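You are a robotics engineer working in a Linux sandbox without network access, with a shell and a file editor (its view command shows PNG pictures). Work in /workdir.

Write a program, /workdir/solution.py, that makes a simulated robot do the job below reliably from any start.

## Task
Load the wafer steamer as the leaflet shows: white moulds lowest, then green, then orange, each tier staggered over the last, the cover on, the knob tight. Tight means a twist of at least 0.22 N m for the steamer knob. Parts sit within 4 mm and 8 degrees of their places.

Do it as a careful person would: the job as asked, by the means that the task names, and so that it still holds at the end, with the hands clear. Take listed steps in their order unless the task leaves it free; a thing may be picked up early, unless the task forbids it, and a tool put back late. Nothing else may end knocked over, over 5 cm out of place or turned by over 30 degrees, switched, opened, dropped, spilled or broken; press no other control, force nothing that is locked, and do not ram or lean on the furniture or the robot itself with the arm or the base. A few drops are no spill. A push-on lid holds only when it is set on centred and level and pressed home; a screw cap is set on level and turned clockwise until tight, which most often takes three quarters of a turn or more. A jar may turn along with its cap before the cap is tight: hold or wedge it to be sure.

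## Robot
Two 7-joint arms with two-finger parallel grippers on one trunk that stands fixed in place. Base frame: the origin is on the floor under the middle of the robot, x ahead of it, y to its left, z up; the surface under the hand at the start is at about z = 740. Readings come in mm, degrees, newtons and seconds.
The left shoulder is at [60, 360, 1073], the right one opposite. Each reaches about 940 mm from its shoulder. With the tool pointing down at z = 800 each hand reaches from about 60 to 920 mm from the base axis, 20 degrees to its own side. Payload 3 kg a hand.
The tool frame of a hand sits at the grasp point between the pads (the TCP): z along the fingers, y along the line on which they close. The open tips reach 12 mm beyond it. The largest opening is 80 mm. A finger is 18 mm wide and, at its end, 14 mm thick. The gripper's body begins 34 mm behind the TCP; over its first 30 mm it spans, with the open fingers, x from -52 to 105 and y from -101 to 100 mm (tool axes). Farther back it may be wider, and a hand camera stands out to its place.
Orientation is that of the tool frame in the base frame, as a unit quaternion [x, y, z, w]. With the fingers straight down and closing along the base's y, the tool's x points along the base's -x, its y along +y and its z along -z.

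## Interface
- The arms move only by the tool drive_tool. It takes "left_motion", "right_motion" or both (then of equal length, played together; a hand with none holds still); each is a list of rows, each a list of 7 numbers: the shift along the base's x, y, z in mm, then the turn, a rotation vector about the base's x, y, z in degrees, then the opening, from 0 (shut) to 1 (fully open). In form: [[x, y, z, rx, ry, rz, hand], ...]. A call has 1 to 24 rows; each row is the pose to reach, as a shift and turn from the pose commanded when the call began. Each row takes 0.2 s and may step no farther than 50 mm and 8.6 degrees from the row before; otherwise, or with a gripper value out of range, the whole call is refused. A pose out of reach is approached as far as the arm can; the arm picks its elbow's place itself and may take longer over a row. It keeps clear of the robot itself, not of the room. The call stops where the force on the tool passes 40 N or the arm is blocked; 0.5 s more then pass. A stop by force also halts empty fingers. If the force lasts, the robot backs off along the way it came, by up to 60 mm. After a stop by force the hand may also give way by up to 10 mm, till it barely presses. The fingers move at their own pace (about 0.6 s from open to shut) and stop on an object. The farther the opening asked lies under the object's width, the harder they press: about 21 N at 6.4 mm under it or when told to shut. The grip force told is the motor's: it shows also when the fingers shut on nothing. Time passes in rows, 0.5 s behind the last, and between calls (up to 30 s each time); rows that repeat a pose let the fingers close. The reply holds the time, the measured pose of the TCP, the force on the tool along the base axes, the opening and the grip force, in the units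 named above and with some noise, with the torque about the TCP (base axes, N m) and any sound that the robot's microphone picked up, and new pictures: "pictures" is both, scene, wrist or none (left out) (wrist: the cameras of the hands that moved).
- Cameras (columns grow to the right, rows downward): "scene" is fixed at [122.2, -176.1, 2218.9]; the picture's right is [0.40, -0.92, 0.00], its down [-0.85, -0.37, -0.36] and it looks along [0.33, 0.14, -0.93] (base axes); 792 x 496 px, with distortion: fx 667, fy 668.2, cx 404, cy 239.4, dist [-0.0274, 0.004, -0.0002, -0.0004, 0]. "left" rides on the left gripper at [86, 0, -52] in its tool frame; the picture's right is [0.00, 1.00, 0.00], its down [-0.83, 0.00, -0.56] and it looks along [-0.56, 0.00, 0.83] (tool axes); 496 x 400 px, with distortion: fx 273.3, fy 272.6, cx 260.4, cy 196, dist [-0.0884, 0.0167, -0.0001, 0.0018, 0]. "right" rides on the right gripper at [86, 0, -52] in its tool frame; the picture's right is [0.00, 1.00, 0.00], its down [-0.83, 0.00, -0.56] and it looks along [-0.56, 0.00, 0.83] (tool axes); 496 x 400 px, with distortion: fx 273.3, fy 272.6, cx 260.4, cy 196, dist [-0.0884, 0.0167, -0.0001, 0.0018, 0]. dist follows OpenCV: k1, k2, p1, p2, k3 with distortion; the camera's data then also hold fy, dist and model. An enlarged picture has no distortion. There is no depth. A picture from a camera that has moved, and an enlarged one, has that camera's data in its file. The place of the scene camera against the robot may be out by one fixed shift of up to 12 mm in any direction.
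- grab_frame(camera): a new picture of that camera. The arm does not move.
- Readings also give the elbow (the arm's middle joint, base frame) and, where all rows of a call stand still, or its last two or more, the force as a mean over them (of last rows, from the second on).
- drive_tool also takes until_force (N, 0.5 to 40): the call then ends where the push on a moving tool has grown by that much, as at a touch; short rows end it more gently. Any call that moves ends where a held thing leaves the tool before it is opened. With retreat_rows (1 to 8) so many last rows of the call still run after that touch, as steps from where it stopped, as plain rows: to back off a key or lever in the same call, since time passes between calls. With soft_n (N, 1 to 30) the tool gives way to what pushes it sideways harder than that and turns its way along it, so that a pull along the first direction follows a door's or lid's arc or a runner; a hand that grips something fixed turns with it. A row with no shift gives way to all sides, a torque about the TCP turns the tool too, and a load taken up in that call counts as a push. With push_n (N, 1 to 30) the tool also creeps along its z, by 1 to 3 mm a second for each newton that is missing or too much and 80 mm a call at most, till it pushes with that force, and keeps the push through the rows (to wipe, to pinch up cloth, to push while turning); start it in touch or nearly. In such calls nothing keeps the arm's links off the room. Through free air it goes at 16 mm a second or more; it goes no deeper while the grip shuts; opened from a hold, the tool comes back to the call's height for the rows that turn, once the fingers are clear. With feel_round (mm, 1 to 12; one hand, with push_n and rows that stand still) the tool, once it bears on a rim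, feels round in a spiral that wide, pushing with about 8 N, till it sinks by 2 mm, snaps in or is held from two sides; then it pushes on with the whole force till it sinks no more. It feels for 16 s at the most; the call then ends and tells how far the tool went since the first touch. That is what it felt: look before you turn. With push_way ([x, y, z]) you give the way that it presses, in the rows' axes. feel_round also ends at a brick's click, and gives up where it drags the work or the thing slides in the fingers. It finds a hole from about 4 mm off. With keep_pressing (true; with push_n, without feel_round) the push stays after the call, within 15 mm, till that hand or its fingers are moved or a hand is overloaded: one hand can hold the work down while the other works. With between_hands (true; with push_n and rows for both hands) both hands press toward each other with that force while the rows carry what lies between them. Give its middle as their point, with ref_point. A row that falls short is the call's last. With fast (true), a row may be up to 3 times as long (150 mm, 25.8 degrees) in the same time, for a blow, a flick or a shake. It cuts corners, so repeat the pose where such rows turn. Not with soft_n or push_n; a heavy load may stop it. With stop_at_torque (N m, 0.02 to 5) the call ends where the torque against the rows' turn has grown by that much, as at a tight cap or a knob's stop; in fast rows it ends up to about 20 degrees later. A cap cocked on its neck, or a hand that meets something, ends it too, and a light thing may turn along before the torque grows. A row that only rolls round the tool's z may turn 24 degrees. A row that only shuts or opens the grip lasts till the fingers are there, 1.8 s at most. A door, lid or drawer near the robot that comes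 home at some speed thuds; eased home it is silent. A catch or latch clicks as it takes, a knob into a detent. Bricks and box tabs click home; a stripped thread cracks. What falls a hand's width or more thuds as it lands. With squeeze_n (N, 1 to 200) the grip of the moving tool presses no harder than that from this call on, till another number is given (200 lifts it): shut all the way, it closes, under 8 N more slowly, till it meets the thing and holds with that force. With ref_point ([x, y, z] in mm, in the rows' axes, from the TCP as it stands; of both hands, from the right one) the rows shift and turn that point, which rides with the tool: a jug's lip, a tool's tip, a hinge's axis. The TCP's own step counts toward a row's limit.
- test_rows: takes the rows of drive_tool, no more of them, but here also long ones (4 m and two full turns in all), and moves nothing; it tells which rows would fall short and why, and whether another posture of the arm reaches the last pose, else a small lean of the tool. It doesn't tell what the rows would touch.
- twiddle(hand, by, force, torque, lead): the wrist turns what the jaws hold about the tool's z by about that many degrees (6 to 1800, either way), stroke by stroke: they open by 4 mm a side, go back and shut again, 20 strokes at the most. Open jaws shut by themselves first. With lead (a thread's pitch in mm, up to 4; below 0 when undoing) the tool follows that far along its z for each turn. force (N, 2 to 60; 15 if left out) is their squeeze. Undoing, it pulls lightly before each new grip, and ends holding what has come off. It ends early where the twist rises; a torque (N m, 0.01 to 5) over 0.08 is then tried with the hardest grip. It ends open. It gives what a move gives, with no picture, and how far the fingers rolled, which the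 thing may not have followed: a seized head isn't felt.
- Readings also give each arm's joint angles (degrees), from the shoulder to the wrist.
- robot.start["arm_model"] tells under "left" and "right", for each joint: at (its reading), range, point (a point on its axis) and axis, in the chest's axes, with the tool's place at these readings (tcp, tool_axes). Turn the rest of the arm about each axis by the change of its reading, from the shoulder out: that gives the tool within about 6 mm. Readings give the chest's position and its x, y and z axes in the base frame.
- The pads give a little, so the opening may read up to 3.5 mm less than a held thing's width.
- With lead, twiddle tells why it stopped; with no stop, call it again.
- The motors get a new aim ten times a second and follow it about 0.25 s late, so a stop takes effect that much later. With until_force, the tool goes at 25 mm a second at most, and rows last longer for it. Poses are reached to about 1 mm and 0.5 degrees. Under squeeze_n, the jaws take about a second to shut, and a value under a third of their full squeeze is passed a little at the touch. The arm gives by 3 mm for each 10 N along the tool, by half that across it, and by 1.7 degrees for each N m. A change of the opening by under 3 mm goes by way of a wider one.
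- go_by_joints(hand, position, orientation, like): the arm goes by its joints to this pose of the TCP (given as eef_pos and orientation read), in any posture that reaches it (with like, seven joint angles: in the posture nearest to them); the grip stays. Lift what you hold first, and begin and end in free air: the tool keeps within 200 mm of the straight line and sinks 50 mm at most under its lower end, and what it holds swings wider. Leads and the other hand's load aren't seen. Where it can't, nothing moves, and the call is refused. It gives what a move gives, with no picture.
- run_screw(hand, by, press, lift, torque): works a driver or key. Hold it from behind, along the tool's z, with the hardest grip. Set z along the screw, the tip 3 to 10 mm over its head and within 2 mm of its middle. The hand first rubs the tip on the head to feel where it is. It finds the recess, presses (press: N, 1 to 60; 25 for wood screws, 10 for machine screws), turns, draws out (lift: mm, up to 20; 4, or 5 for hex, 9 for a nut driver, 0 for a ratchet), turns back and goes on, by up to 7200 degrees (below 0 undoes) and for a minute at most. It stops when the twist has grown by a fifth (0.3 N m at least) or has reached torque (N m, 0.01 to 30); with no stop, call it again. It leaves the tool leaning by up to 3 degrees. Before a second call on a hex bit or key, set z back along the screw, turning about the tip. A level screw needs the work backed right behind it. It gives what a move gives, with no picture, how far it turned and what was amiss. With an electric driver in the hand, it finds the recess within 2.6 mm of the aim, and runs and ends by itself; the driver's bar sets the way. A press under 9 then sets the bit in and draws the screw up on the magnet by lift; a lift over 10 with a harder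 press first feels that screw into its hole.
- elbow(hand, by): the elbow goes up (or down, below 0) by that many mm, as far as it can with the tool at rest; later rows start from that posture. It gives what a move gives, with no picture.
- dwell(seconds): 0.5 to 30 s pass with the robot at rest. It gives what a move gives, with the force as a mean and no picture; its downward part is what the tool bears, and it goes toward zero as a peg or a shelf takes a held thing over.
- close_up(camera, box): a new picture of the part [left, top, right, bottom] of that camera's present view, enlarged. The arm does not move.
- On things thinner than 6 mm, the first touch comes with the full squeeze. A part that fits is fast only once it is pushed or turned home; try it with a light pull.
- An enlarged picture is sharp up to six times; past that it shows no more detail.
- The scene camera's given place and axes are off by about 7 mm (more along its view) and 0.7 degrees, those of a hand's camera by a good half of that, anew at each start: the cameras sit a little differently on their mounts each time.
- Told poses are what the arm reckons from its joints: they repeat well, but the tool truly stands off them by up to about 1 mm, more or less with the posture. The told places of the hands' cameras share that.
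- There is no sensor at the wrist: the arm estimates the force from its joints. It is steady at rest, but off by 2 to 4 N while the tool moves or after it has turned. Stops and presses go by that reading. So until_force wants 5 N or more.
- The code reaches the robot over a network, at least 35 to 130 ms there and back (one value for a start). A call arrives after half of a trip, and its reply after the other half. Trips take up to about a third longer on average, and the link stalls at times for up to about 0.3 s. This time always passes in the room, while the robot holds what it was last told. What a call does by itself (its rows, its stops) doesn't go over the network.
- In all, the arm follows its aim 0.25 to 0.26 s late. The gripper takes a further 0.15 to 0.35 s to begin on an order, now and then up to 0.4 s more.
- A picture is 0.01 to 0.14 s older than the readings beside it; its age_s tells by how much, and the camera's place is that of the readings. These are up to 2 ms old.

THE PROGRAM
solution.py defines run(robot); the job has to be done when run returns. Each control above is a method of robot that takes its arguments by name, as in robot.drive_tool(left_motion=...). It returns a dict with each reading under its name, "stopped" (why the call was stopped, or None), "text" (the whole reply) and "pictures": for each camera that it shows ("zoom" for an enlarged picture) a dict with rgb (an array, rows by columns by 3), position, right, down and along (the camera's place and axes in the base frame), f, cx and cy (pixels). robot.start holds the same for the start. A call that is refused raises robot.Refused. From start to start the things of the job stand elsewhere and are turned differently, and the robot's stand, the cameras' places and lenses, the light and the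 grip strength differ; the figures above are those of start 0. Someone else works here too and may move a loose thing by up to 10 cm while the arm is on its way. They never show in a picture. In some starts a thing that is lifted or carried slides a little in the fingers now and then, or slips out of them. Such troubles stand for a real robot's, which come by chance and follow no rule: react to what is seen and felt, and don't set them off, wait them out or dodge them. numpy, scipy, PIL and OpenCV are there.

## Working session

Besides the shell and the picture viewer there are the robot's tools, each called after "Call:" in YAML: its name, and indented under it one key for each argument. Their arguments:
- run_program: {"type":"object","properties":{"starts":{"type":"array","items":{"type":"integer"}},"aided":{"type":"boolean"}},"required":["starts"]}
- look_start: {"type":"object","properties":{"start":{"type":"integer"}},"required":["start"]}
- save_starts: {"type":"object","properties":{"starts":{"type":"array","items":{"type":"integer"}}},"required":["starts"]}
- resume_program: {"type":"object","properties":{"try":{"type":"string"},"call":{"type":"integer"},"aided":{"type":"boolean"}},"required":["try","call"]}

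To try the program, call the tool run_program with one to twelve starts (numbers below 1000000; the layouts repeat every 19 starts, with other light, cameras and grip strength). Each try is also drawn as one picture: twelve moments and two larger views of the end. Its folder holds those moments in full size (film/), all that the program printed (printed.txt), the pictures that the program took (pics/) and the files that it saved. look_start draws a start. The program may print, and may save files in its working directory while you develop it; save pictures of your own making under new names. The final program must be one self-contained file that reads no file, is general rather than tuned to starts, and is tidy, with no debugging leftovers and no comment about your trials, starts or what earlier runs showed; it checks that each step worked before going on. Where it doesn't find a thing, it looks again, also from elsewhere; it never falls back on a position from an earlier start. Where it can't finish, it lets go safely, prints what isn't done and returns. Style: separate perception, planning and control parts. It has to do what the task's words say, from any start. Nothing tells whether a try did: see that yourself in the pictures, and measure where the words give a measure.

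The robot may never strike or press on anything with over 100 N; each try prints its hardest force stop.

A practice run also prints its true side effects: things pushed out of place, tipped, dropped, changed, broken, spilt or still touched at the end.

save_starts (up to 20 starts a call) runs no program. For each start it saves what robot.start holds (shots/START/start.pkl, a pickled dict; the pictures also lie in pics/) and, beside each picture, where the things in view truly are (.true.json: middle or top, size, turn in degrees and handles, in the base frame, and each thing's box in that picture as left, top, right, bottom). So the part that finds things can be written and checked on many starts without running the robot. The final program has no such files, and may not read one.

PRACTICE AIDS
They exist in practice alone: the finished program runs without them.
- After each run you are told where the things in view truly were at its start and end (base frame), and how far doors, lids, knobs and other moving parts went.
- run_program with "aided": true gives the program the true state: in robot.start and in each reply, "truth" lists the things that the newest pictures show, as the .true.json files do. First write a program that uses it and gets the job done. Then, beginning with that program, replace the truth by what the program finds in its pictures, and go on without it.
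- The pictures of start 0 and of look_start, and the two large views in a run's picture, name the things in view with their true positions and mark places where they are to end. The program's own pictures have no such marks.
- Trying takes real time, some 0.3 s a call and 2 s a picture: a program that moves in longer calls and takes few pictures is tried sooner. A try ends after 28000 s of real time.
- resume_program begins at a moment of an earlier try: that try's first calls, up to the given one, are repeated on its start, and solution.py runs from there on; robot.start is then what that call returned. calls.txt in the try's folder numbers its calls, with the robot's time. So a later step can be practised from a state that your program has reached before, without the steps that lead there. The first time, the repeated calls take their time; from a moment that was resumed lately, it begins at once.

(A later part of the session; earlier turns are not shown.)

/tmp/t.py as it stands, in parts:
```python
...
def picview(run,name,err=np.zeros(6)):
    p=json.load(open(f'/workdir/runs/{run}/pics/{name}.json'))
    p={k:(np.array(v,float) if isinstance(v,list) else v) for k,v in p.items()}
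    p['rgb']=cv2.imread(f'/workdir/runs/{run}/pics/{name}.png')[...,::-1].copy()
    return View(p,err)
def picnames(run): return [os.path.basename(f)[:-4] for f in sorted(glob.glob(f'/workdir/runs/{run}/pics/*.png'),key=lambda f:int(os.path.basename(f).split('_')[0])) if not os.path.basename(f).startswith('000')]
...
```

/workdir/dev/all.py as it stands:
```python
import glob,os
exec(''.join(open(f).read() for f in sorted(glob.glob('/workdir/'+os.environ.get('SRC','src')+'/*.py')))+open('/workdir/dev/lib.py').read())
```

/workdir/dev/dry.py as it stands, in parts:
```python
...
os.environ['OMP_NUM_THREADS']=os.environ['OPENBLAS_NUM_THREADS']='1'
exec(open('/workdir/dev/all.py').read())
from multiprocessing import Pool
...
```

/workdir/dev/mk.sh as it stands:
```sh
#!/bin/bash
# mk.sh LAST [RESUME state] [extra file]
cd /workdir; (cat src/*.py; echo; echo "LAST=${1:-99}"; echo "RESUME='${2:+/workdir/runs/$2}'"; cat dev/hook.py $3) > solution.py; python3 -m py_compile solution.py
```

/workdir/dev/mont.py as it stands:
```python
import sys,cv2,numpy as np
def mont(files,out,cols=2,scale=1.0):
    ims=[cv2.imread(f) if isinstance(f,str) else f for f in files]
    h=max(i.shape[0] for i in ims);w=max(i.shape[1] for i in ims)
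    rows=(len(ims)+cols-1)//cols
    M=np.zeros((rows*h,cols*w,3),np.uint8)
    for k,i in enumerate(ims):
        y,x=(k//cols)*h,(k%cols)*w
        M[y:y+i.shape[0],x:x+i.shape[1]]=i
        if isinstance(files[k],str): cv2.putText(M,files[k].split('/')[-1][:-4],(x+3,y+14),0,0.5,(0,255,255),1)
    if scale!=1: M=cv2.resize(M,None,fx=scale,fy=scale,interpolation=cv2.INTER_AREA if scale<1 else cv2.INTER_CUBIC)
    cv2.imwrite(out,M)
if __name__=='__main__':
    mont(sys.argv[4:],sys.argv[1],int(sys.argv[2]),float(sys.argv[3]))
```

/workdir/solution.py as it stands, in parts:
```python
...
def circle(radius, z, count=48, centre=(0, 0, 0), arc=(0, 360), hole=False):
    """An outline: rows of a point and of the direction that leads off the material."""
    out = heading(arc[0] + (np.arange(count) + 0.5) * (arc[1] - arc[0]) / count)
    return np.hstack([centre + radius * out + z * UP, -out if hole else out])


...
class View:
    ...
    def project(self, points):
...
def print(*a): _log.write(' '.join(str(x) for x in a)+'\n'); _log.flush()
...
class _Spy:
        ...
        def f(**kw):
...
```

```bash
cd /workdir && cat src/*.py | cmp - solution_v054.py && cmp solution.py solution_v054.py && echo intact && dev/mk.sh 4 && cat dev/lib.py
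```

```text
intact
import pickle,os,json,time,sys
sys.path.insert(0,'/workdir/dev')
from mont import mont
def draw(m,size=400,pad=1.25):
    px,n=m.trace(np.zeros((1,6)));px=px[0];seen=sample(m.view.clear,px)>.99
    q=px[seen] if seen.sum()>3 else px
    c=(q.min(0)+q.max(0))/2;h=(q.max(0)-q.min(0)).max()/2*pad;S=size/2/h
    M=np.array([[S,0,size/2-S*c[0]],[0,S,size/2-S*c[1]]])
    im=cv2.warpAffine(np.ascontiguousarray(m.view.colours.rgb[...,::-1]).astype('u1'),M,(size,size),flags=cv2.INTER_CUBIC)
    for p,s in zip(px,seen): cv2.circle(im,tuple(np.clip(np.round(M@[*p,1]),-9999,9999).astype(int).tolist()),1,(255,0,255) if s else (0,0,0),-1)
    cv2.putText(im,f'{m.support:.2f} {m.visible:.2f}',(3,size-5),0,.5,(0,255,255));return im
class _U(pickle.Unpickler):
    def persistent_load(s,i): return globals().get(i)
def state(f): return _U(open('/workdir/runs/'+f,'rb')).load()[1]
np.set_printoptions(precision=2,suppress=True,linewidth=200)
def loadfit(run,name):
    """the view and arguments of a logged fit"""
    pic,pos,axes,clear,args,n=pickle.load(open(f'/workdir/runs/{run}/fits/{name}.pkl','rb'))
    import glob
    fs=sorted(glob.glob(f'/workdir/runs/{run}/pics/*.png'),key=lambda f:int(os.path.basename(f).split('_')[0]))
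    fs=[f for f in fs if not os.path.basename(f).startswith('000')]
    pic['rgb']=cv2.imread(fs[n-1])[...,::-1].copy()
    v=View(pic,np.zeros(6)); v.position,v.axes=pos,axes
    v.clear=np.unpackbits(clear)[:v.clear.size].reshape(v.clear.shape).astype('f4')
    return v,[globals()[a.upper()] if isinstance(a,str) and a.upper() in globals() else a for a in args]
def picview(run,name,err=np.zeros(6)):
    p=json.load(open(f'/workdir/runs/{run}/pics/{name}.json'))
    p={k:(np.array(v,float) if isinstance(v,list) else v) for k,v in p.items()}
    p['rgb']=cv2.imread(f'/workdir/runs/{run}/pics/{name}.png')[...,::-1].copy()
    return View(p,err)
def picnames(run): return [os.path.basename(f)[:-4] for f in sorted(glob.glob(f'/workdir/runs/{run}/pics/*.png'),key=lambda f:int(os.path.basename(f).split('_')[0])) if not os.path.basename(f).startswith('000')]
def handview(run,name,err=np.zeros(6),margin=4.):
    v=picview(run,name,err); p=v.picture
    y=p['right']; a=p['along']; d=p['down']
    x=-0.562*a-0.827*d; z=0.827*a-0.562*d; R=np.column_stack([x,y,z])
    return v.behind(hand_solids(p['position']-R@CAMERA_MOUNT,R,80.,margin))
def recal(run,side):
    names=picnames(run); names=names[:names.index([n for n in names if 'zoom' in n][0])-1]
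    views=[handview(run,n) for n in names if side in n]
    return calibrate(views,740.),views
def loadviews(f):
    r=_U(open(f if f.startswith('/') else '/workdir/runs/'+f,'rb')).load(); vs=[]
    for pic,pos,axes,clear in r[0]:
        v=View(pic,np.zeros(6)); v.position,v.axes=pos,axes; v.clear=np.unpackbits(clear)[:v.clear.size].reshape(v.clear.shape).astype('f4'); vs.append(v)
    return (vs,*r[1:])
```

Call:
run_program:
  starts: [583,586,580]
  aided: true

```text
start 583: the program ran to its end; ended at 254 s after 105 calls; force stops 0; side effects: none; picture: runs/056_start583/film.png
truly, at the start (base frame, mm): steamer foot middle [776.0, 38.0, 810.0], turned -175.0 degrees; steamer leaf middle [539.0, 246.0, 756.0], turned -83.0 degrees; white sago mould middle [526.0, -54.0, 749.0], turned -82.0 degrees; white sago mould middle [486.0, -416.0, 749.0], turned -170.0 degrees; white sago mould middle [480.0, -300.0, 749.0], turned -99.0 degrees; steamer leaf middle [733.0, 281.0, 756.0], turned -39.0 degrees; green sago mould middle [547.0, -170.0, 749.0], turned 124.0 degrees; green sago mould middle [663.0, -303.0, 749.0], turned 67.0 degrees; green sago mould middle [639.0, -485.0, 749.0], turned -15.0 degrees; steamer leaf middle [725.0, 499.0, 756.0], turned -81.0 degrees; orange sago mould middle [577.0, -298.0, 749.0], turned 6.0 degrees; orange sago mould middle [851.0, -305.0, 749.0], turned -126.0 degrees; orange sago mould middle [631.0, -384.0, 749.0], turned -7.0 degrees; drip cover middle [707.0, -164.0, 751.0], turned -90.0 degrees; steamer knob middle [612.0, 20.0, 750.0], turned 151.0 degrees
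truly, at the end (base frame, mm): steamer foot middle [733.0, 57.0, 810.0], turned -175.0 degrees; steamer leaf middle [539.0, 246.0, 756.0], turned -83.0 degrees; white sago mould middle [778.0, 35.0, 770.0], turned -81.0 degrees; white sago mould middle [486.0, -416.0, 749.0], turned -170.0 degrees; white sago mould middle [480.0, -300.0, 749.0], turned -99.0 degrees; steamer leaf middle [722.0, 50.0, 774.0], turned -55.0 degrees; green sago mould middle [547.0, -170.0, 749.0], turned 124.0 degrees; green sago mould middle [663.0, -303.0, 749.0], turned 67.0 degrees; green sago mould middle [639.0, -485.0, 749.0], turned -15.0 degrees; steamer leaf middle [725.0, 499.0, 756.0], turned -81.0 degrees; orange sago mould middle [577.0, -298.0, 749.0], turned 6.0 degrees; orange sago mould middle [851.0, -305.0, 749.0], turned -126.0 degrees; orange sago mould middle [631.0, -384.0, 749.0], turned -7.0 degrees; drip cover middle [707.0, -164.0, 751.0], turned -90.0 degrees; steamer knob middle [521.0, 99.0, 750.0], turned 150.0 degrees; leaflet middle [975.0, 60.0, 873.0], turned -87.0 degrees

start 586: the program ran to its end; ended at 226 s after 92 calls; force stops 0; side effects: none; picture: runs/056_start586/film.png
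truly, at the start (base frame, mm): steamer foot middle [563.0, 119.0, 810.0], turned -93.0 degrees; steamer leaf middle [452.0, 336.0, 756.0], turned -94.0 degrees; white sago mould middle [367.0, -1.0, 749.0], turned -23.0 degrees; white sago mould middle [380.0, -82.0, 749.0], turned -168.0 degrees; white sago mould middle [358.0, 147.0, 749.0], turned 100.0 degrees; steamer leaf middle [652.0, 346.0, 756.0], turned 79.0 degrees; green sago mould middle [449.0, 151.0, 749.0], turned -3.0 degrees; green sago mould middle [473.0, -61.0, 749.0], turned -64.0 degrees; green sago mould middle [660.0, -211.0, 749.0], turned 77.0 degrees; steamer leaf middle [608.0, 616.0, 756.0], turned -171.0 degrees; orange sago mould middle [484.0, -210.0, 749.0], turned 55.0 degrees; orange sago mould middle [393.0, -275.0, 749.0], turned -62.0 degrees; orange sago mould middle [647.0, -315.0, 749.0], turned -141.0 degrees; drip cover middle [624.0, -75.0, 751.0], turned -90.0 degrees; steamer knob middle [703.0, 72.0, 750.0], turned -90.0 degrees; leaflet middle [881.0, 193.0, 873.0], turned -98.0 degrees
truly, at the end (base frame, mm): steamer foot middle [564.0, 119.0, 810.0], turned -93.0 degrees; steamer leaf middle [452.0, 336.0, 756.0], turned -94.0 degrees; white sago mould middle [367.0, -1.0, 749.0], turned -23.0 degrees; white sago mould middle [614.0, 116.0, 770.0], turned -157.0 degrees; steamer leaf middle [576.0, 119.0, 774.0], turned 87.0 degrees; green sago mould middle [449.0, 151.0, 749.0], turned -3.0 degrees; green sago mould middle [473.0, -61.0, 749.0], turned -64.0 degrees; green sago mould middle [660.0, -211.0, 749.0], turned 77.0 degrees; steamer leaf middle [608.0, 616.0, 756.0], turned -171.0 degrees; orange sago mould middle [484.0, -210.0, 749.0], turned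 55.0 degrees; orange sago mould middle [393.0, -275.0, 749.0], turned -62.0 degrees; orange sago mould middle [647.0, -315.0, 749.0], turned -141.0 degrees; drip cover middle [624.0, -75.0, 751.0], turned -90.0 degrees; steamer knob middle [719.0, 220.0, 750.0], turned -90.0 degrees; leaflet middle [881.0, 193.0, 873.0], turned -98.0 degrees

start 580: the program ran to its end; ended at 205 s after 81 calls; force stops 0; side effects: none; picture: runs/056_start580/film.png
truly, at the start (base frame, mm): steamer foot middle [655.0, 50.0, 810.0], turned -90.0 degrees; steamer leaf middle [538.0, 248.0, 756.0], turned -80.0 degrees; white sago mould middle [485.0, 14.0, 749.0], turned 48.0 degrees; white sago mould middle [551.0, -435.0, 749.0], turned 44.0 degrees; white sago mould middle [504.0, -257.0, 749.0], turned -86.0 degrees; steamer leaf middle [724.0, 248.0, 756.0], turned -47.0 degrees; green sago mould middle [473.0, -183.0, 749.0], turned -92.0 degrees; green sago mould middle [535.0, -72.0, 749.0], turned 12.0 degrees; green sago mould middle [795.0, -391.0, 749.0], turned -119.0 degrees; steamer leaf middle [552.0, 484.0, 756.0], turned 170.0 degrees; orange sago mould middle [590.0, -223.0, 749.0], turned -69.0 degrees; orange sago mould middle [599.0, -308.0, 749.0], turned 91.0 degrees; orange sago mould middle [701.0, -343.0, 749.0], turned -176.0 degrees; drip cover middle [747.0, -178.0, 751.0], turned -102.0 degrees; steamer knob middle [519.0, 96.0, 750.0], turned 168.0 degrees; leaflet middle [976.0, 134.0, 873.0], turned -89.0 degrees
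truly, at the end (base frame, mm): steamer foot middle [655.0, 50.0, 810.0], turned -90.0 degrees; steamer leaf middle [538.0, 248.0, 756.0], turned -80.0 degrees; white sago mould middle [706.0, 50.0, 770.0], turned 48.0 degrees; white sago mould middle [551.0, -435.0, 749.0], turned 44.0 degrees; white sago mould middle [504.0, -257.0, 749.0], turned -86.0 degrees; steamer leaf middle [649.0, 39.0, 774.0], turned -30.0 degrees; green sago mould middle [473.0, -183.0, 749.0], turned -92.0 degrees; green sago mould middle [535.0, -72.0, 749.0], turned 12.0 degrees; green sago mould middle [795.0, -391.0, 749.0], turned -119.0 degrees; steamer leaf middle [552.0, 484.0, 756.0], turned 170.0 degrees; orange sago mould middle [590.0, -223.0, 749.0], turned -69.0 degrees; orange sago mould middle [599.0, -308.0, 749.0], turned 91.0 degrees; orange sago mould middle [701.0, -343.0, 749.0], turned -176.0 degrees; drip cover middle [747.0, -178.0, 751.0], turned -102.0 degrees; steamer knob middle [519.0, 96.0, 750.0], turned 168.0 degrees; leaflet middle [976.0, 134.0, 873.0], turned -89.0 degrees
```

```bash
cd /workdir && cat src/*.py > solution.py && cat > /tmp/a.py <<'E'
exec(open('/workdir/dev/all.py').read())
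run='055_start583'
ims=[]
for n in picnames(run):
    k=int(n.split('_')[0])
    if k<49: continue
    v=picview(run,n)
    print(n,v.picture['position'].round())
    if 'zoom' in n or k>115: continue
    im=np.ascontiguousarray(v.picture['rgb'][...,::-1]).astype('u1')
    for p,c in (((776,38),(0,255,255)),((733,57),(0,255,0)),((786,97),(0,0,255))):
        for q in v.project(circle(66,745,48,(*p,0))[:,:3]):
            cv2.circle(im,tuple(np.clip(q,-999,999).round().astype(int).tolist()),1,c,-1)
    cv2.putText(im,n,(5,20),0,.7,(0,255,255),2)
    ims.append(cv2.resize(im,(372,300)))
while len(ims)%4: ims.append(ims[0]*0)
cv2.imwrite('/tmp/f.png',np.vstack([np.hstack(ims[i:i+4]) for i in range(0,len(ims),4)]))
E
python3 /tmp/a.py
```

```text
049_left [654. 310. 981.]
052_left [ 773.   43. 1008.]
055_zoom [ 775.   39. 1008.]
058_left [553.  55. 898.]
065_zoom [552.  55. 874.]
080_left [ 733.   59. 1008.]
082_left [ 785.   98. 1008.]
085_zoom [ 785.   97. 1008.]
087_left [ 786.   98. 1008.]
091_zoom [ 786.   97. 1008.]
093_left [750. 313. 935.]
099_left [750. 314. 909.]
101_left [ 801.  116. 1024.]
107_left [ 802.  116. 1010.]
110_left [ 802.  116. 1045.]
112_left [ 802.  116. 1045.]
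115_left [ 802.  116. 1045.]
117_left [ 802.  116. 1045.]
120_left [ 802.  116. 1045.]
122_left [ 802.  116. 1045.]
125_left [ 802.  116. 1045.]
```

View /tmp/f.png

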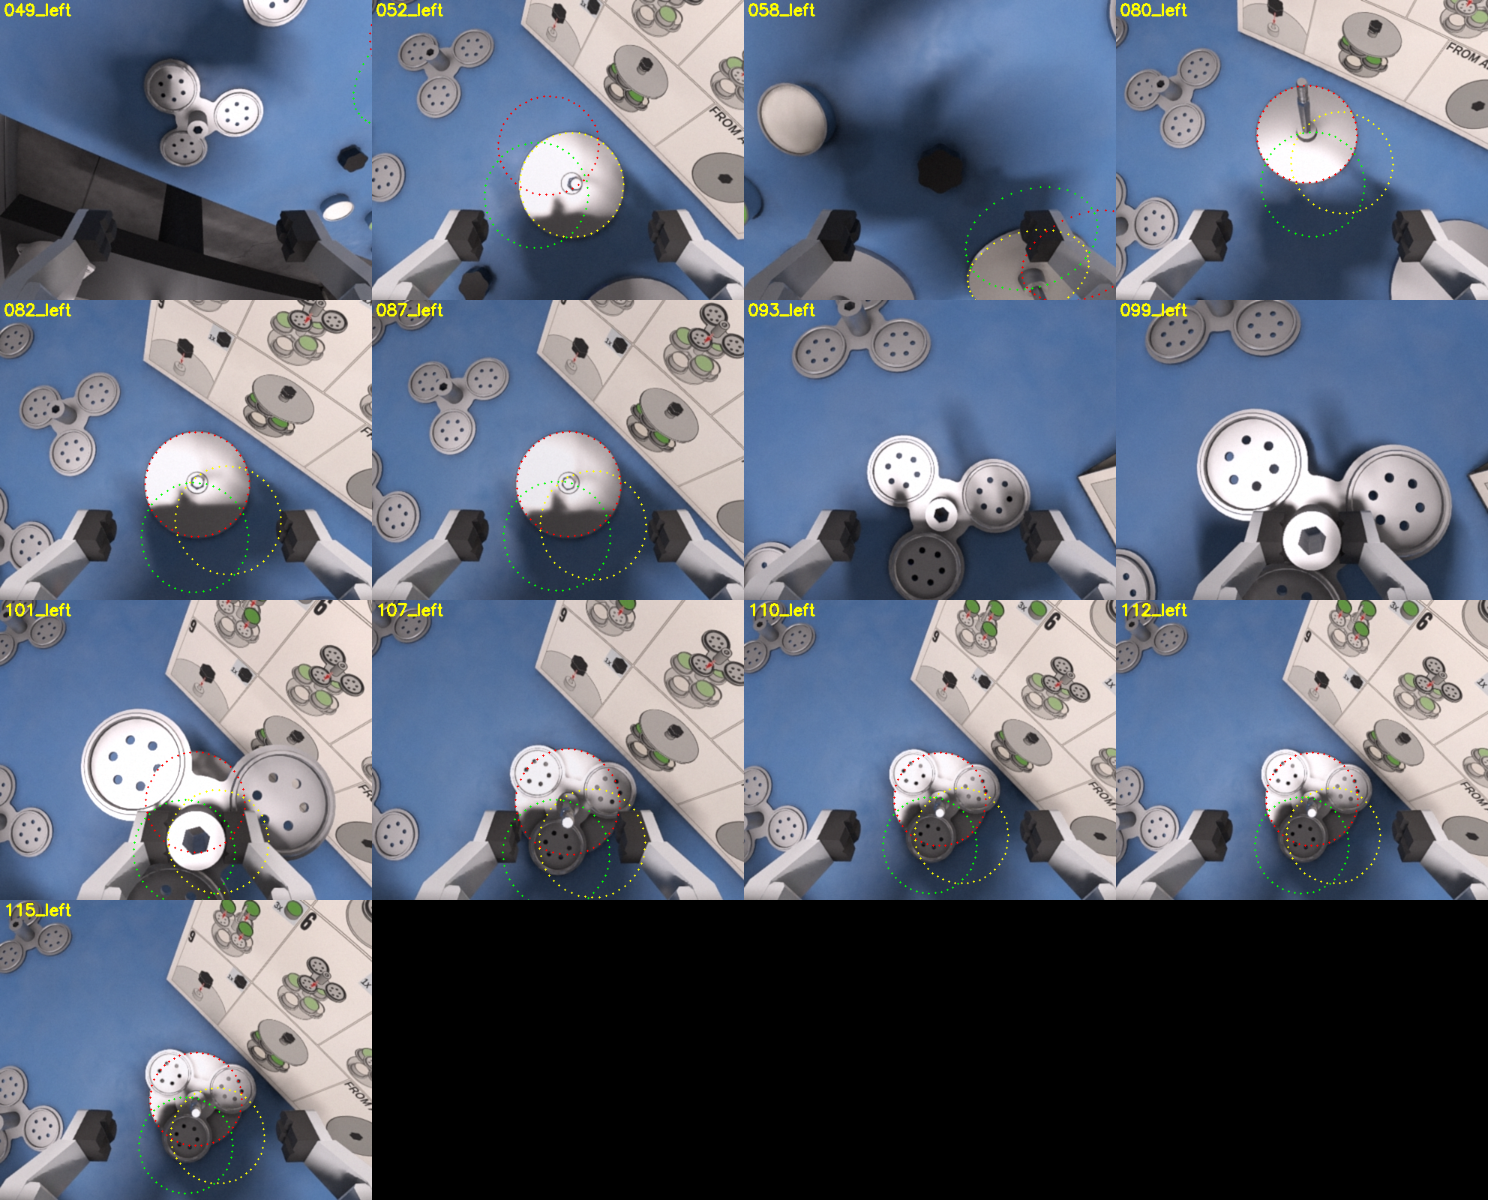

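```bash
cd /workdir && cat > /tmp/b.py <<'E'
import json,glob,os,sys,numpy as np
for run in sys.argv[1:]:
    out=[]
    for f in sorted(glob.glob(f'{run}/pics/*_zoom.json'),key=lambda f:int(os.path.basename(f).split('_')[0])):
        p=json.load(open(f))
        if abs(p['position'][2]-1009)<6: out.append((int(os.path.basename(f).split('_')[0]),np.round(p['position'][:2]).astype(int).tolist()))
    d=[np.hypot(*np.subtract(a[1],b[1])) for a,b in zip(out,out[1:])]
    if d and max(d)>15: print(run,out)
E
python3 /tmp/b.py runs/05[0-5]_* runs/04[0-4]_* runs/03[6-9]_*
```

```text
runs/050_start548 [(55, [564, 117]), (76, [564, 118]), (162, [565, 118]), (245, [564, 118]), (259, [565, 119]), (307, [550, 152]), (327, [547, 78]), (339, [563, 117]), (361, [562, 118])]
runs/050_start549 [(55, [714, 44]), (62, [706, 49]), (149, [706, 50]), (232, [706, 49]), (266, [461, -493]), (269, [424, -575]), (285, [570, -385]), (288, [557, -475]), (291, [838, -179]), (294, [813, -93]), (298, [387, -270]), (301, [398, -359]), (376, [712, 46]), (395, [711, 46])]
runs/050_start553 [(56, [602, 148]), (76, [602, 148]), (156, [690, -193]), (159, [661, -109]), (170, [658, -107]), (173, [687, -193]), (195, [614, -244]), (199, [589, -158]), (202, [385, -266]), (205, [399, -355]), (208, [413, -220]), (211, [370, -140]), (237, [604, 154]), (318, [603, 147]), (398, [605, 152]), (417, [606, 153])]
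runs/050_start554 [(56, [802, 138]), (84, [760, 152]), (91, [766, 148]), (192, [766, 148]), (245, [457, 19]), (248, [509, 92]), (295, [758, 150]), (345, [610, -219]), (348, [542, -277]), (351, [518, -211]), (354, [445, -263]), (357, [451, -82]), (360, [513, -18]), (403, [758, 150]), (425, [766, 147])]
runs/050_start555 [(55, [664, 103]), (61, [664, 105]), (99, [546, 6]), (102, [593, 82]), (105, [595, 84]), (108, [548, 8]), (112, [465, 22]), (115, [402, -43]), (181, [664, 104]), (265, [668, 100]), (344, [669, 103]), (365, [665, 105])]
runs/050_start556 [(55, [549, 90]), (75, [551, 90]), (162, [551, 90]), (181, [551, 89]), (273, [551, 89]), (285, [552, 88]), (306, [552, 89]), (356, [591, 103]), (376, [524, 112]), (389, [556, 87]), (410, [554, 91])]
runs/050_start557 [(56, [601, 44]), (62, [601, 44]), (148, [600, 44]), (230, [599, 42]), (280, [610, 63]), (320, [605, 35]), (341, [598, 44])]
runs/051_start539 [(55, [658, 106]), (61, [659, 111]), (75, [659, 110]), (162, [658, 105]), (184, [539, 237]), (187, [604, 176]), (209, [657, 106]), (288, [634, 93]), (291, [574, 159]), (294, [594, 171]), (298, [654, 105]), (325, [664, 95]), (328, [623, 14]), (348, [628, 182]), (351, [595, 98]), (354, [602, 81]), (357, [638, 163]), (360, [620, 190]), (363, [587, 107]), (366, [377, 240]), (370, [396, 328]), (391, [407, 226]), (394, [365, 146]), (416, [597, 94]), (419, [631, 179]), (422, [709, 179]), (425, [679, 94]), (428, [588, 86]), (431, [623, 169]), (435, [557, 178]), (438, [581, 264]), (457, [411, 172]), (460, [360, 98]), (465, [380, 279]), (468, [390, 368]), (492, [660, 111]), (529, [611, 91]), (532, [644, 174]), (552, [414, 138]), (555, [359, 67]), (558, [379, 271]), (561, [390, 360]), (622, [584, 55]), (625, [635, -19]), (628, [640, 49]), (631, [584, 119]), (634, [814, 136]), (637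, [860, 59]), (665, [657, 105]), (689, [713, 30]), (692, [666, -49]), (711, [666, 149]), (714, [631, 66]), (717, [617, 65]), (720, [654, 148]), (723, [650, 171]), (726, [615, 88]), (729, [643, 60]), (732, [679, 143]), (735, [685, 150]), (738, [651, 68]), (743, [656, 107]), (763, [674, 146]), (766, [638, 62]), (769, [622, 86]), (772, [654, 170]), (775, [656, 155]), (778, [621, 72]), (781, [650, 57]), (784, [686, 140]), (787, [650, 146]), (790, [614, 63]), (795, [659, 111]), (815, [657, 107])]
runs/051_start540 [(56, [647, -54]), (62, [649, -55]), (144, [560, -303]), (147, [542, -214]), (150, [543, -215]), (153, [560, -303]), (156, [438, -377]), (160, [424, -465]), (163, [443, -302]), (166, [419, -216]), (194, [586, -66]), (198, [624, -147]), (220, [484, -176]), (223, [512, -262]), (250, [654, -54]), (307, [841, -458]), (310, [848, -368]), (313, [865, -375]), (316, [859, -464]), (362, [647, -51]), (384, [649, 114]), (387, [608, 33]), (393, [654, -54]), (462, [622, -65]), (474, [651, -56]), (494, [650, -48])]
runs/051_start542 [(55, [658, 53]), (61, [658, 53]), (102, [684, 7]), (105, [724, 88]), (155, [660, 52]), (215, [470, -120]), (218, [398, -172]), (221, [405, 30]), (224, [460, 100]), (273, [652, 48]), (340, [643, 85]), (352, [656, 44]), (373, [660, 51])]
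runs/051_start543 [(57, [640, -43]), (62, [638, -44]), (103, [638, 36]), (106, [684, -41]), (109, [646, -49]), (112, [683, -130]), (116, [633, -29]), (119, [583, 45]), (122, [826, 13]), (125, [861, -69]), (139, [478, -200]), (142, [501, -287]), (163, [572, -244]), (166, [545, -158]), (170, [379, -260]), (173, [394, -349]), (239, [638, -44]), (276, [662, -184]), (279, [630, -99]), (298, [471, -356]), (301, [460, -266]), (362, [573, -193]), (365, [635, -128]), (368, [562, -99]), (371, [618, -29]), (374, [616, -8]), (378, [561, -79]), (381, [425, -80]), (384, [351, -132]), (409, [639, -44]), (423, [640, -43]), (436, [639, -43]), (450, [639, -43]), (457, [638, -42]), (471, [638, -42]), (485, [639, -42]), (498, [638, -42]), (521, [639, -46]), (598, [639, -44]), (621, [639, -45])]
runs/051_start544 [(57, [709, -44]), (82, [713, 40]), (85, [756, -39]), (88, [670, 92]), (91, [613, 161]), (95, [600, 161]), (98, [658, 93]), (101, [640, 47]), (105, [585, 118]), (108, [622, 143]), (111, [677, 72]), (115, [562, -71]), (118, [601, -152]), (137, [666, -353]), (140, [661, -443]), (143, [621, -332]), (146, [609, -243]), (149, [656, -345]), (153, [653, -435]), (156, [666, -453]), (159, [673, -363]), (162, [558, -387]), (165, [545, -476]), (169, [542, -386]), (172, [539, -295]), (177, [709, -44]), (183, [710, -44]), (262, [700, -127]), (265, [664, -44]), (287, [500, -238]), (290, [467, -154]), (306, [653, -250]), (310, [586, -309]), (313, [519, -253]), (316, [445, -303]), (345, [708, -46]), (426, [708, -46]), (503, [708, -44]), (523, [740, -92]), (526, [702, -10]), (529, [718, -25]), (532, [754, -108]), (535, [752, -95]), (538, [714, -13]), (541, [706, -20]), (544, [743, -102]), (547, [715, -120]), (550, [679, -37]), (556, [708, -43]), (575, [707, -43]), (596, [642, -80]), (599, [676, -163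]), (602, [676, -138]), (605, [639, -56]), (608, [658, -59]), (611, [693, -142]), (614, [705, -145]), (617, [671, -62]), (620, [666, -72]), (623, [699, -155]), (627, [617, -137]), (630, [645, -222]), (633, [478, -237]), (636, [494, -325]), (639, [506, -161]), (642, [462, -82]), (647, [709, -44])]
runs/051_start546 [(55, [740, 89]), (75, [740, 90]), (161, [746, 91]), (229, [841, -212]), (233, [853, -300]), (236, [883, -137]), (239, [856, -51]), (261, [721, -208]), (264, [694, -123]), (326, [740, 92]), (344, [740, 91]), (365, [695, 172]), (368, [714, 260]), (389, [741, 89]), (474, [746, 90]), (495, [712, -23]), (498, [748, -105]), (521, [745, 90]), (543, [742, 90])]
runs/052_start558 [(55, [659, 111]), (61, [656, 104]), (74, [657, 104]), (151, [527, -363]), (155, [517, -454]), (181, [660, 101]), (265, [656, 104]), (293, [610, 99]), (345, [662, 100]), (365, [660, 100])]
runs/052_start559 [(56, [650, -56]), (62, [653, -55]), (147, [648, -52]), (231, [656, -50]), (299, [626, -63]), (311, [655, -54]), (332, [648, -46])]
runs/052_start560 [(57, [782, 177]), (70, [770, 131]), (92, [760, 131]), (178, [760, 130]), (277, [761, 131]), (375, [770, 134]), (397, [770, 132])]
runs/052_start562 [(57, [640, -48]), (63, [641, -47]), (149, [634, -46]), (234, [643, -45]), (308, [380, -431]), (311, [387, -340]), (335, [636, -45]), (358, [634, -43])]
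runs/052_start564 [(56, [777, 38]), (84, [735, 56]), (91, [733, 55]), (176, [731, 54]), (259, [733, 54]), (281, [735, 57]), (359, [730, 54]), (379, [730, 56]), (399, [732, 53])]
runs/052_start565 [(55, [739, 90]), (75, [742, 91]), (87, [740, 90]), (174, [743, 90]), (249, [788, -42]), (252, [747, 38]), (274, [707, 40]), (277, [655, 113]), (280, [413, -120]), (283, [455, -199]), (308, [744, 90]), (340, [603, -242]), (344, [532, -298]), (347, [526, -239]), (350, [451, -290]), (353, [442, -297]), (356, [517, -247]), (359, [472, -159]), (362, [398, -210]), (365, [406, 2]), (368, [465, 70]), (414, [716, 184]), (417, [686, 99]), (420, [433, 278]), (423, [441, 367]), (426, [460, 172]), (429, [414, 95]), (441, [706, 119]), (472, [740, 90]), (491, [740, 88])]
runs/052_start567 [(55, [566, 118]), (75, [567, 119]), (161, [567, 119]), (244, [567, 119]), (283, [565, 122]), (301, [562, 122]), (348, [560, 145]), (368, [540, 115]), (379, [564, 115]), (401, [564, 123])]
runs/053_start414 [(55, [586, 91]), (61, [587, 89]), (96, [332, -33]), (99, [400, 26]), (102, [434, -108]), (105, [361, -159]), (175, [587, 90]), (255, [588, 88]), (349, [589, 91]), (369, [589, 91])]
runs/053_start540 [(56, [648, -55]), (62, [649, -55]), (148, [653, -54]), (231, [647, -50]), (300, [624, -63]), (311, [651, -55]), (333, [651, -48])]
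runs/053_start552 [(56, [581, -59]), (78, [589, -59]), (164, [586, -65]), (260, [587, -58]), (280, [534, 201]), (283, [555, 289]), (288, [585, -65]), (366, [590, -59]), (387, [582, -64])]
runs/053_start558 [(55, [658, 111]), (61, [656, 104]), (97, [559, -376]), (100, [482, -423]), (103, [429, -283]), (107, [505, -234]), (176, [659, 101]), (192, [658, 111]), (276, [657, 104]), (370, [661, 101]), (389, [660, 101])]
runs/053_start560 [(55, [766, 121]), (75, [767, 121]), (101, [792, 195]), (109, [793, 196]), (117, [791, 192]), (126, [783, 196]), (148, [783, 196]), (241, [784, 194]), (351, [784, 194]), (472, [783, 196]), (492, [794, 193])]
runs/054_start573 [(55, [801, 135]), (83, [775, 145]), (90, [781, 144]), (162, [532, 523]), (165, [555, 436]), (168, [492, 448]), (171, [465, 534]), (220, [781, 144]), (312, [773, 144]), (390, [773, 144]), (410, [774, 145])]
runs/054_start574 [(55, [666, 107]), (62, [664, 102]), (149, [663, 101]), (247, [663, 103]), (328, [666, 103]), (344, [678, 71]), (347, [622, 141]), (350, [607, 136]), (353, [663, 66]), (356, [689, 37]), (359, [637, 110]), (362, [638, 123]), (365, [692, 50]), (370, [665, 102]), (391, [665, 105])]
runs/054_start575 [(55, [551, 94]), (75, [551, 94]), (162, [551, 94]), (243, [551, 93]), (331, [521, 112]), (344, [550, 87]), (365, [554, 91])]
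runs/055_start578 [(57, [652, -48]), (63, [651, -48]), (148, [656, -50]), (232, [651, -49]), (281, [630, -12]), (313, [650, -49]), (334, [652, -53])]
runs/055_start580 [(57, [672, 100]), (76, [672, 99]), (165, [670, 103]), (249, [673, 100]), (280, [565, -330]), (283, [635, -274]), (289, [694, -380]), (292, [690, -290]), (295, [443, -314]), (298, [422, -228]), (301, [460, -113]), (304, [405, -42]), (368, [670, 99]), (389, [669, 104])]
runs/055_start581 [(56, [636, -45]), (62, [638, -47]), (131, [696, -99]), (134, [656, -17]), (137, [545, -154]), (140, [573, -240]), (144, [415, -163]), (147, [363, -89]), (194, [636, -46]), (276, [643, -44]), (356, [640, -47]), (379, [636, -44])]
runs/055_start582 [(57, [706, -43]), (77, [706, -43]), (137, [560, -157]), (140, [520, -76]), (143, [483, -103]), (147, [522, -184]), (150, [608, -232]), (153, [620, -320]), (156, [502, -242]), (160, [470, -158]), (214, [706, -50]), (296, [706, -50]), (374, [707, -45]), (394, [704, -43])]
runs/055_start583 [(55, [775, 39]), (85, [785, 97]), (91, [786, 97])]
runs/055_start584 [(55, [740, 86]), (75, [739, 94]), (161, [741, 88]), (238, [851, -190]), (241, [827, -103]), (267, [739, 94]), (346, [742, 88]), (367, [740, 86])]
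runs/055_start587 [(55, [704, 44]), (62, [716, 46]), (150, [705, 45]), (205, [422, -64]), (208, [349, -117]), (211, [356, 49]), (214, [415, 117]), (260, [717, 45]), (339, [711, 46]), (361, [710, 44])]
runs/040_start500 [(55, [602, 42]), (61, [602, 42]), (157, [603, 43]), (240, [602, 43]), (289, [612, 65]), (321, [603, 39]), (342, [600, 43])]
runs/040_start502 [(56, [652, -53]), (62, [652, -51]), (148, [652, -57]), (233, [646, -50]), (309, [654, -267]), (312, [634, -179]), (315, [633, -124]), (318, [593, -44]), (321, [597, -57]), (324, [635, -138]), (349, [651, -51]), (370, [649, -56])]
runs/040_start503 [(55, [760, 118]), (77, [762, 125]), (188, [762, 125]), (285, [762, 125]), (376, [717, 133]), (379, [740, 220]), (405, [763, 120]), (427, [761, 117])]
runs/040_start507 [(56, [772, 38]), (84, [730, 58]), (89, [730, 56]), (167, [545, -316]), (170, [527, -226]), (212, [735, 60]), (296, [734, 61]), (375, [732, 55]), (397, [733, 56])]
runs/041_start510 [(55, [564, 117]), (75, [565, 116]), (161, [567, 118]), (243, [566, 118]), (291, [550, 150]), (311, [549, 79]), (323, [563, 121]), (345, [566, 121])]
runs/041_start511 [(55, [711, 48]), (62, [709, 42]), (149, [713, 46]), (178, [688, 84]), (181, [736, 8]), (199, [713, 47]), (282, [709, 44]), (300, [709, 44]), (379, [713, 48]), (399, [712, 47])]
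runs/041_start514 [(56, [587, -62]), (77, [588, -62]), (162, [583, -58]), (246, [588, -65]), (326, [590, -61]), (342, [599, -118]), (345, [555, -39]), (348, [573, -3]), (351, [618, -81]), (354, [610, -120]), (357, [568, -40]), (360, [563, 2]), (363, [609, -75]), (366, [609, -101]), (369, [564, -23]), (375, [589, -61]), (395, [582, -58])]
runs/041_start516 [(55, [806, 133]), (83, [760, 144]), (90, [758, 152]), (192, [759, 155]), (278, [764, 146]), (356, [763, 146]), (376, [759, 154])]
runs/041_start518 [(55, [556, 92]), (75, [556, 92]), (161, [557, 92]), (243, [555, 93]), (295, [590, 104]), (315, [524, 112]), (328, [559, 92]), (349, [549, 90])]
runs/042_start529 [(56, [567, 121]), (76, [563, 123]), (162, [567, 123]), (244, [566, 123]), (276, [438, -248]), (279, [359, -291]), (282, [347, -300]), (285, [427, -259]), (317, [549, 152]), (345, [547, 78]), (357, [561, 120]), (379, [564, 123])]
runs/042_start531 [(56, [629, 26]), (62, [630, 26]), (150, [630, 25]), (231, [629, 25]), (250, [641, 250]), (253, [616, 163]), (258, [633, 23]), (346, [634, 28]), (367, [630, 23])]
runs/042_start535 [(55, [803, 136]), (83, [775, 144]), (90, [776, 147]), (192, [776, 146]), (287, [775, 145]), (299, [775, 144]), (377, [776, 144]), (397, [775, 145])]
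runs/042_start537 [(56, [554, 95]), (76, [555, 95]), (162, [556, 94]), (243, [554, 96]), (295, [586, 105]), (331, [522, 98]), (342, [554, 89]), (362, [552, 89])]
runs/042_start538 [(55, [604, 43]), (61, [604, 41]), (147, [604, 43]), (243, [603, 43]), (293, [614, 66]), (330, [602, 36]), (353, [603, 46])]
runs/044_start540 [(56, [647, -54]), (62, [649, -56]), (147, [653, -54]), (231, [647, -52]), (299, [623, -64]), (311, [651, -56]), (332, [651, -48])]
runs/044_start541 [(56, [763, 121]), (78, [763, 124]), (160, [630, 284]), (163, [611, 197]), (197, [714, 228]), (200, [690, 142])]
runs/044_start542 [(56, [658, 53]), (62, [658, 53]), (158, [660, 54]), (170, [659, 53]), (253, [652, 50]), (321, [643, 84]), (334, [656, 45]), (355, [660, 52])]
runs/044_start543 [(59, [691, -37]), (65, [690, -37]), (152, [690, -37]), (232, [691, -36]), (301, [676, 0]), (313, [690, -37]), (337, [689, -38])]
runs/044_start544 [(56, [710, -44]), (76, [709, -43]), (162, [708, -47]), (245, [708, -46]), (278, [558, -406]), (281, [542, -495]), (297, [543, -504]), (300, [560, -417]), (303, [638, -466]), (306, [647, -377]), (319, [670, -76]), (368, [708, -43]), (388, [709, -43])]
runs/044_start545 [(55, [780, 41]), (77, [579, 170]), (80, [603, 257]), (83, [686, 6]), (87, [726, 87]), (90, [520, 169]), (93, [547, 255]), (97, [532, 263]), (100, [506, 178]), (103, [548, -25]), (106, [487, -91]), (112, [781, 40]), (124, [739, 57]), (131, [731, 54]), (216, [732, 56]), (299, [731, 54]), (360, [766, 41]), (391, [732, 55]), (410, [732, 55]), (434, [686, 38]), (437, [729, -39]), (440, [749, -21]), (443, [706, 58]), (446, [696, 43]), (449, [740, -36]), (452, [681, -4]), (455, [631, 71]), (458, [642, 62]), (461, [691, -14]), (468, [739, 58]), (488, [738, 59]), (498, [737, 60]), (523, [694, 74]), (526, [727, 158]), (545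, [729, 54])]
runs/036_start402 [(57, [840, 218]), (99, [796, 224]), (104, [797, 224]), (123, [596, 305]), (126, [579, 217]), (129, [609, 274]), (132, [616, 364]), (138, [794, 227]), (277, [797, 223]), (402, [794, 227]), (455, [640, -95]), (458, [691, -20]), (500, [794, 227]), (520, [795, 228])]
runs/036_start404 [(55, [551, 93]), (75, [551, 93]), (176, [552, 93]), (257, [550, 92]), (278, [551, 93]), (329, [574, 109]), (365, [531, 73]), (376, [555, 88]), (397, [552, 88])]
runs/036_start405 [(55, [607, 40]), (61, [606, 39]), (153, [599, 42]), (179, [575, 78]), (182, [628, 6]), (199, [601, 44]), (283, [608, 42]), (333, [614, 64]), (365, [600, 43]), (386, [605, 38])]
runs/036_start408 [(55, [765, 121]), (77, [762, 121]), (165, [762, 120]), (192, [778, 164]), (195, [748, 78]), (213, [762, 121]), (308, [761, 120]), (404, [766, 124]), (426, [764, 120])]
runs/036_start412 [(56, [776, 39]), (85, [734, 57]), (90, [733, 57]), (176, [734, 55]), (263, [733, 57]), (343, [735, 55]), (365, [735, 56])]
runs/036_start414 [(55, [586, 90]), (61, [586, 89]), (149, [586, 91]), (168, [663, 304]), (171, [648, 216]), (176, [588, 89]), (188, [588, 88]), (268, [589, 88]), (348, [589, 91]), (364, [612, 44]), (367, [554, 113]), (370, [559, 136]), (373, [618, 68]), (376, [628, 47]), (379, [571, 116]), (385, [590, 90]), (404, [588, 92])]
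runs/036_start415 [(55, [562, 120]), (75, [561, 119]), (90, [563, 119]), (175, [562, 119]), (257, [563, 119]), (305, [549, 152]), (325, [547, 79]), (337, [561, 121]), (359, [564, 119])]
runs/036_start417 [(55, [632, 28]), (61, [633, 27]), (148, [633, 28]), (224, [672, -250]), (227, [650, -163]), (265, [629, 24]), (358, [632, 24]), (379, [629, 26])]
```

```bash
cd /workdir && grep -n "STEP" runs/056_start583/log.txt; awk '/STEP 1 /,/STEP 2 /' runs/056_start583/log.txt | cut -c1-210 | tail -32
```

```text
1:STEP 0 survey after call 0 real 0 cpu 0
43:STEP 1 making room after call 38 real 183 cpu 59
80:STEP 2 leaf 1 after call 66 real 259 cpu 63
117:STEP 3 white mould 1 after call 87 real 316 cpu 70
  #43 picture 20 close_up
  FIT 20 fit_rod [775.96  38.51 739.05] yaw -25.1 lean [0. 0.] sup 0.97 vis 1.00
  #44 137.3 l [613.1,19.0,827.0] F[0.1,0.4,0.4] Tz0.09 w79.9/0.0 q[31,44,0,88,1,63,2]  
  #45 picture 21 drive_tool
  FIT 21 fit_standing [612.06  20.64 738.42] yaw 30.6 lean [0. 0.] sup 1.00 vis 1.00
  #46 139.8 l [612.9,20.5,787.9] F[0.0,0.3,0.1] Tz0.12 w51.9/0.1 q[31,48,0,88,0,60,2]  
  #47 141.7 l [613.2,20.3,756.7] F[0.0,0.9,-0.7] Tz-0.11 w51.9/0.1 q[31,51,0,86,0,57,2] {'until_force': 8.0} 
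  #48 143.4 l [613.1,20.1,756.7] F[0.3,1.9,0.1] Tz0.03 w33.7/21.7 q[31,51,0,87,0,57,2]  
  HOLD knob [ -1.17   0.01 -18.28] tilt 15.1 (tool 15.1, yaw -29) roll -0.1
  #49 145.1 l [612.7,20.5,801.5] F[1.1,1.1,0.4] Tz-0.01 w33.7/21.6 q[31,46,0,88,0,61,2]  
  #50 145.9 l [612.7,20.5,801.3] F[1.1,0.8,0.3] Tz-0.01 w33.7/22.2 q[31,46,0,88,0,61,2]  
  #51 picture 22 close_up
  FIT 22 fit_close [612.33  21.13 783.57] yaw 30.6 lean [ 0.12 -0.12] sup 0.96 vis 1.00
  HOLD knob [ -0.63   0.41 -17.73] tilt 14.9 (tool 15.1, yaw -29) roll -0.2
  #52 148.3 l [520.1,99.3,801.6] F[-0.2,0.3,0.1] Tz-0.01 w33.7/22.1 q[29,29,0,119,0,46,0]  
  #53 151.5 l [521.1,99.1,756.6] F[0.3,0.3,0.2] Tz0.06 w33.7/21.7 q[29,35,0,118,0,42,0] {'until_force': 8.0} ["stopped in row 12 (left hand): the force on the tool changed by as much as was asked; the commanded
  #54 152.7 l [521.1,99.1,756.6] F[0.5,0.1,0.4] Tz0.01 w51.8/0.1 q[29,35,0,118,0,42,0]  
  #55 154.6 l [520.3,99.9,838.7] F[0.5,1.3,-0.1] Tz0.09 w51.8/0.1 q[29,25,1,120,0,50,0]  
  #56 158.9 l [774.0,36.8,915.8] F[-2.3,1.4,-1.3] Tz-0.18 w79.8/0.1 q[31,46,-1,79,-56,49,-78]  
  #57 164.2 l [774.3,37.2,794.0] F[0.1,1.1,0.8] Tz0.06 w39.8/0.1 q[32,60,-4,73,-59,44,-71] {'until_force': 8.0} 
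  #58 165.6 l [774.4,37.2,794.2] F[0.2,0.3,0.2] Tz0.1 w9.9/21.8 q[32,60,-4,73,-59,44,-71]  
  #59 168.6 l [732.3,55.9,794.4] F[1.4,0.2,0.0] Tz-0.03 w9.9/21.7 q[34,52,-6,87,-64,40,-63]  
  #60 169.7 l [731.8,56.4,794.4] F[0.5,0.6,0.1] Tz0.16 w40.0/0.0 q[34,52,-6,87,-64,40,-63]  
  #61 171.9 l [731.2,56.6,913.5] F[1.9,-0.1,-0.6] Tz0.0 w40.0/0.0 q[33,38,-3,93,-59,45,-72]  
  #62 174.0 l [711.0,44.6,911.3] F[0.7,-0.6,1.6] Tz0.06 w79.9/0.1 q[34,36,-3,98,-62,42,-72]  
  #63 picture 23 drive_tool
  FIT 23 fit_level [732.63  58.09 738.42] yaw 0.0 lean [0. 0.] sup 0.97 vis 1.00
  #64 175.6 l [708.9,44.2,911.4] F[0.3,-0.4,0.8] Tz0.0 w79.9/0.0 q[34,35,-3,98,-62,42,-72]  
  #65 176.3 l [709.0,44.2,911.2] F[0.2,-0.3,0.9] Tz0.03 w79.9/0.1 q[34,35,-3,98,-62,42,-72]  
  #66 picture 24 close_up
  FIT 24 fit_rod [733.48  57.97 739.01] yaw -25.1 lean [0. 0.] sup 1.00 vis 1.00
STEP 2 leaf 1 after call 66 real 259 cpu 63
```

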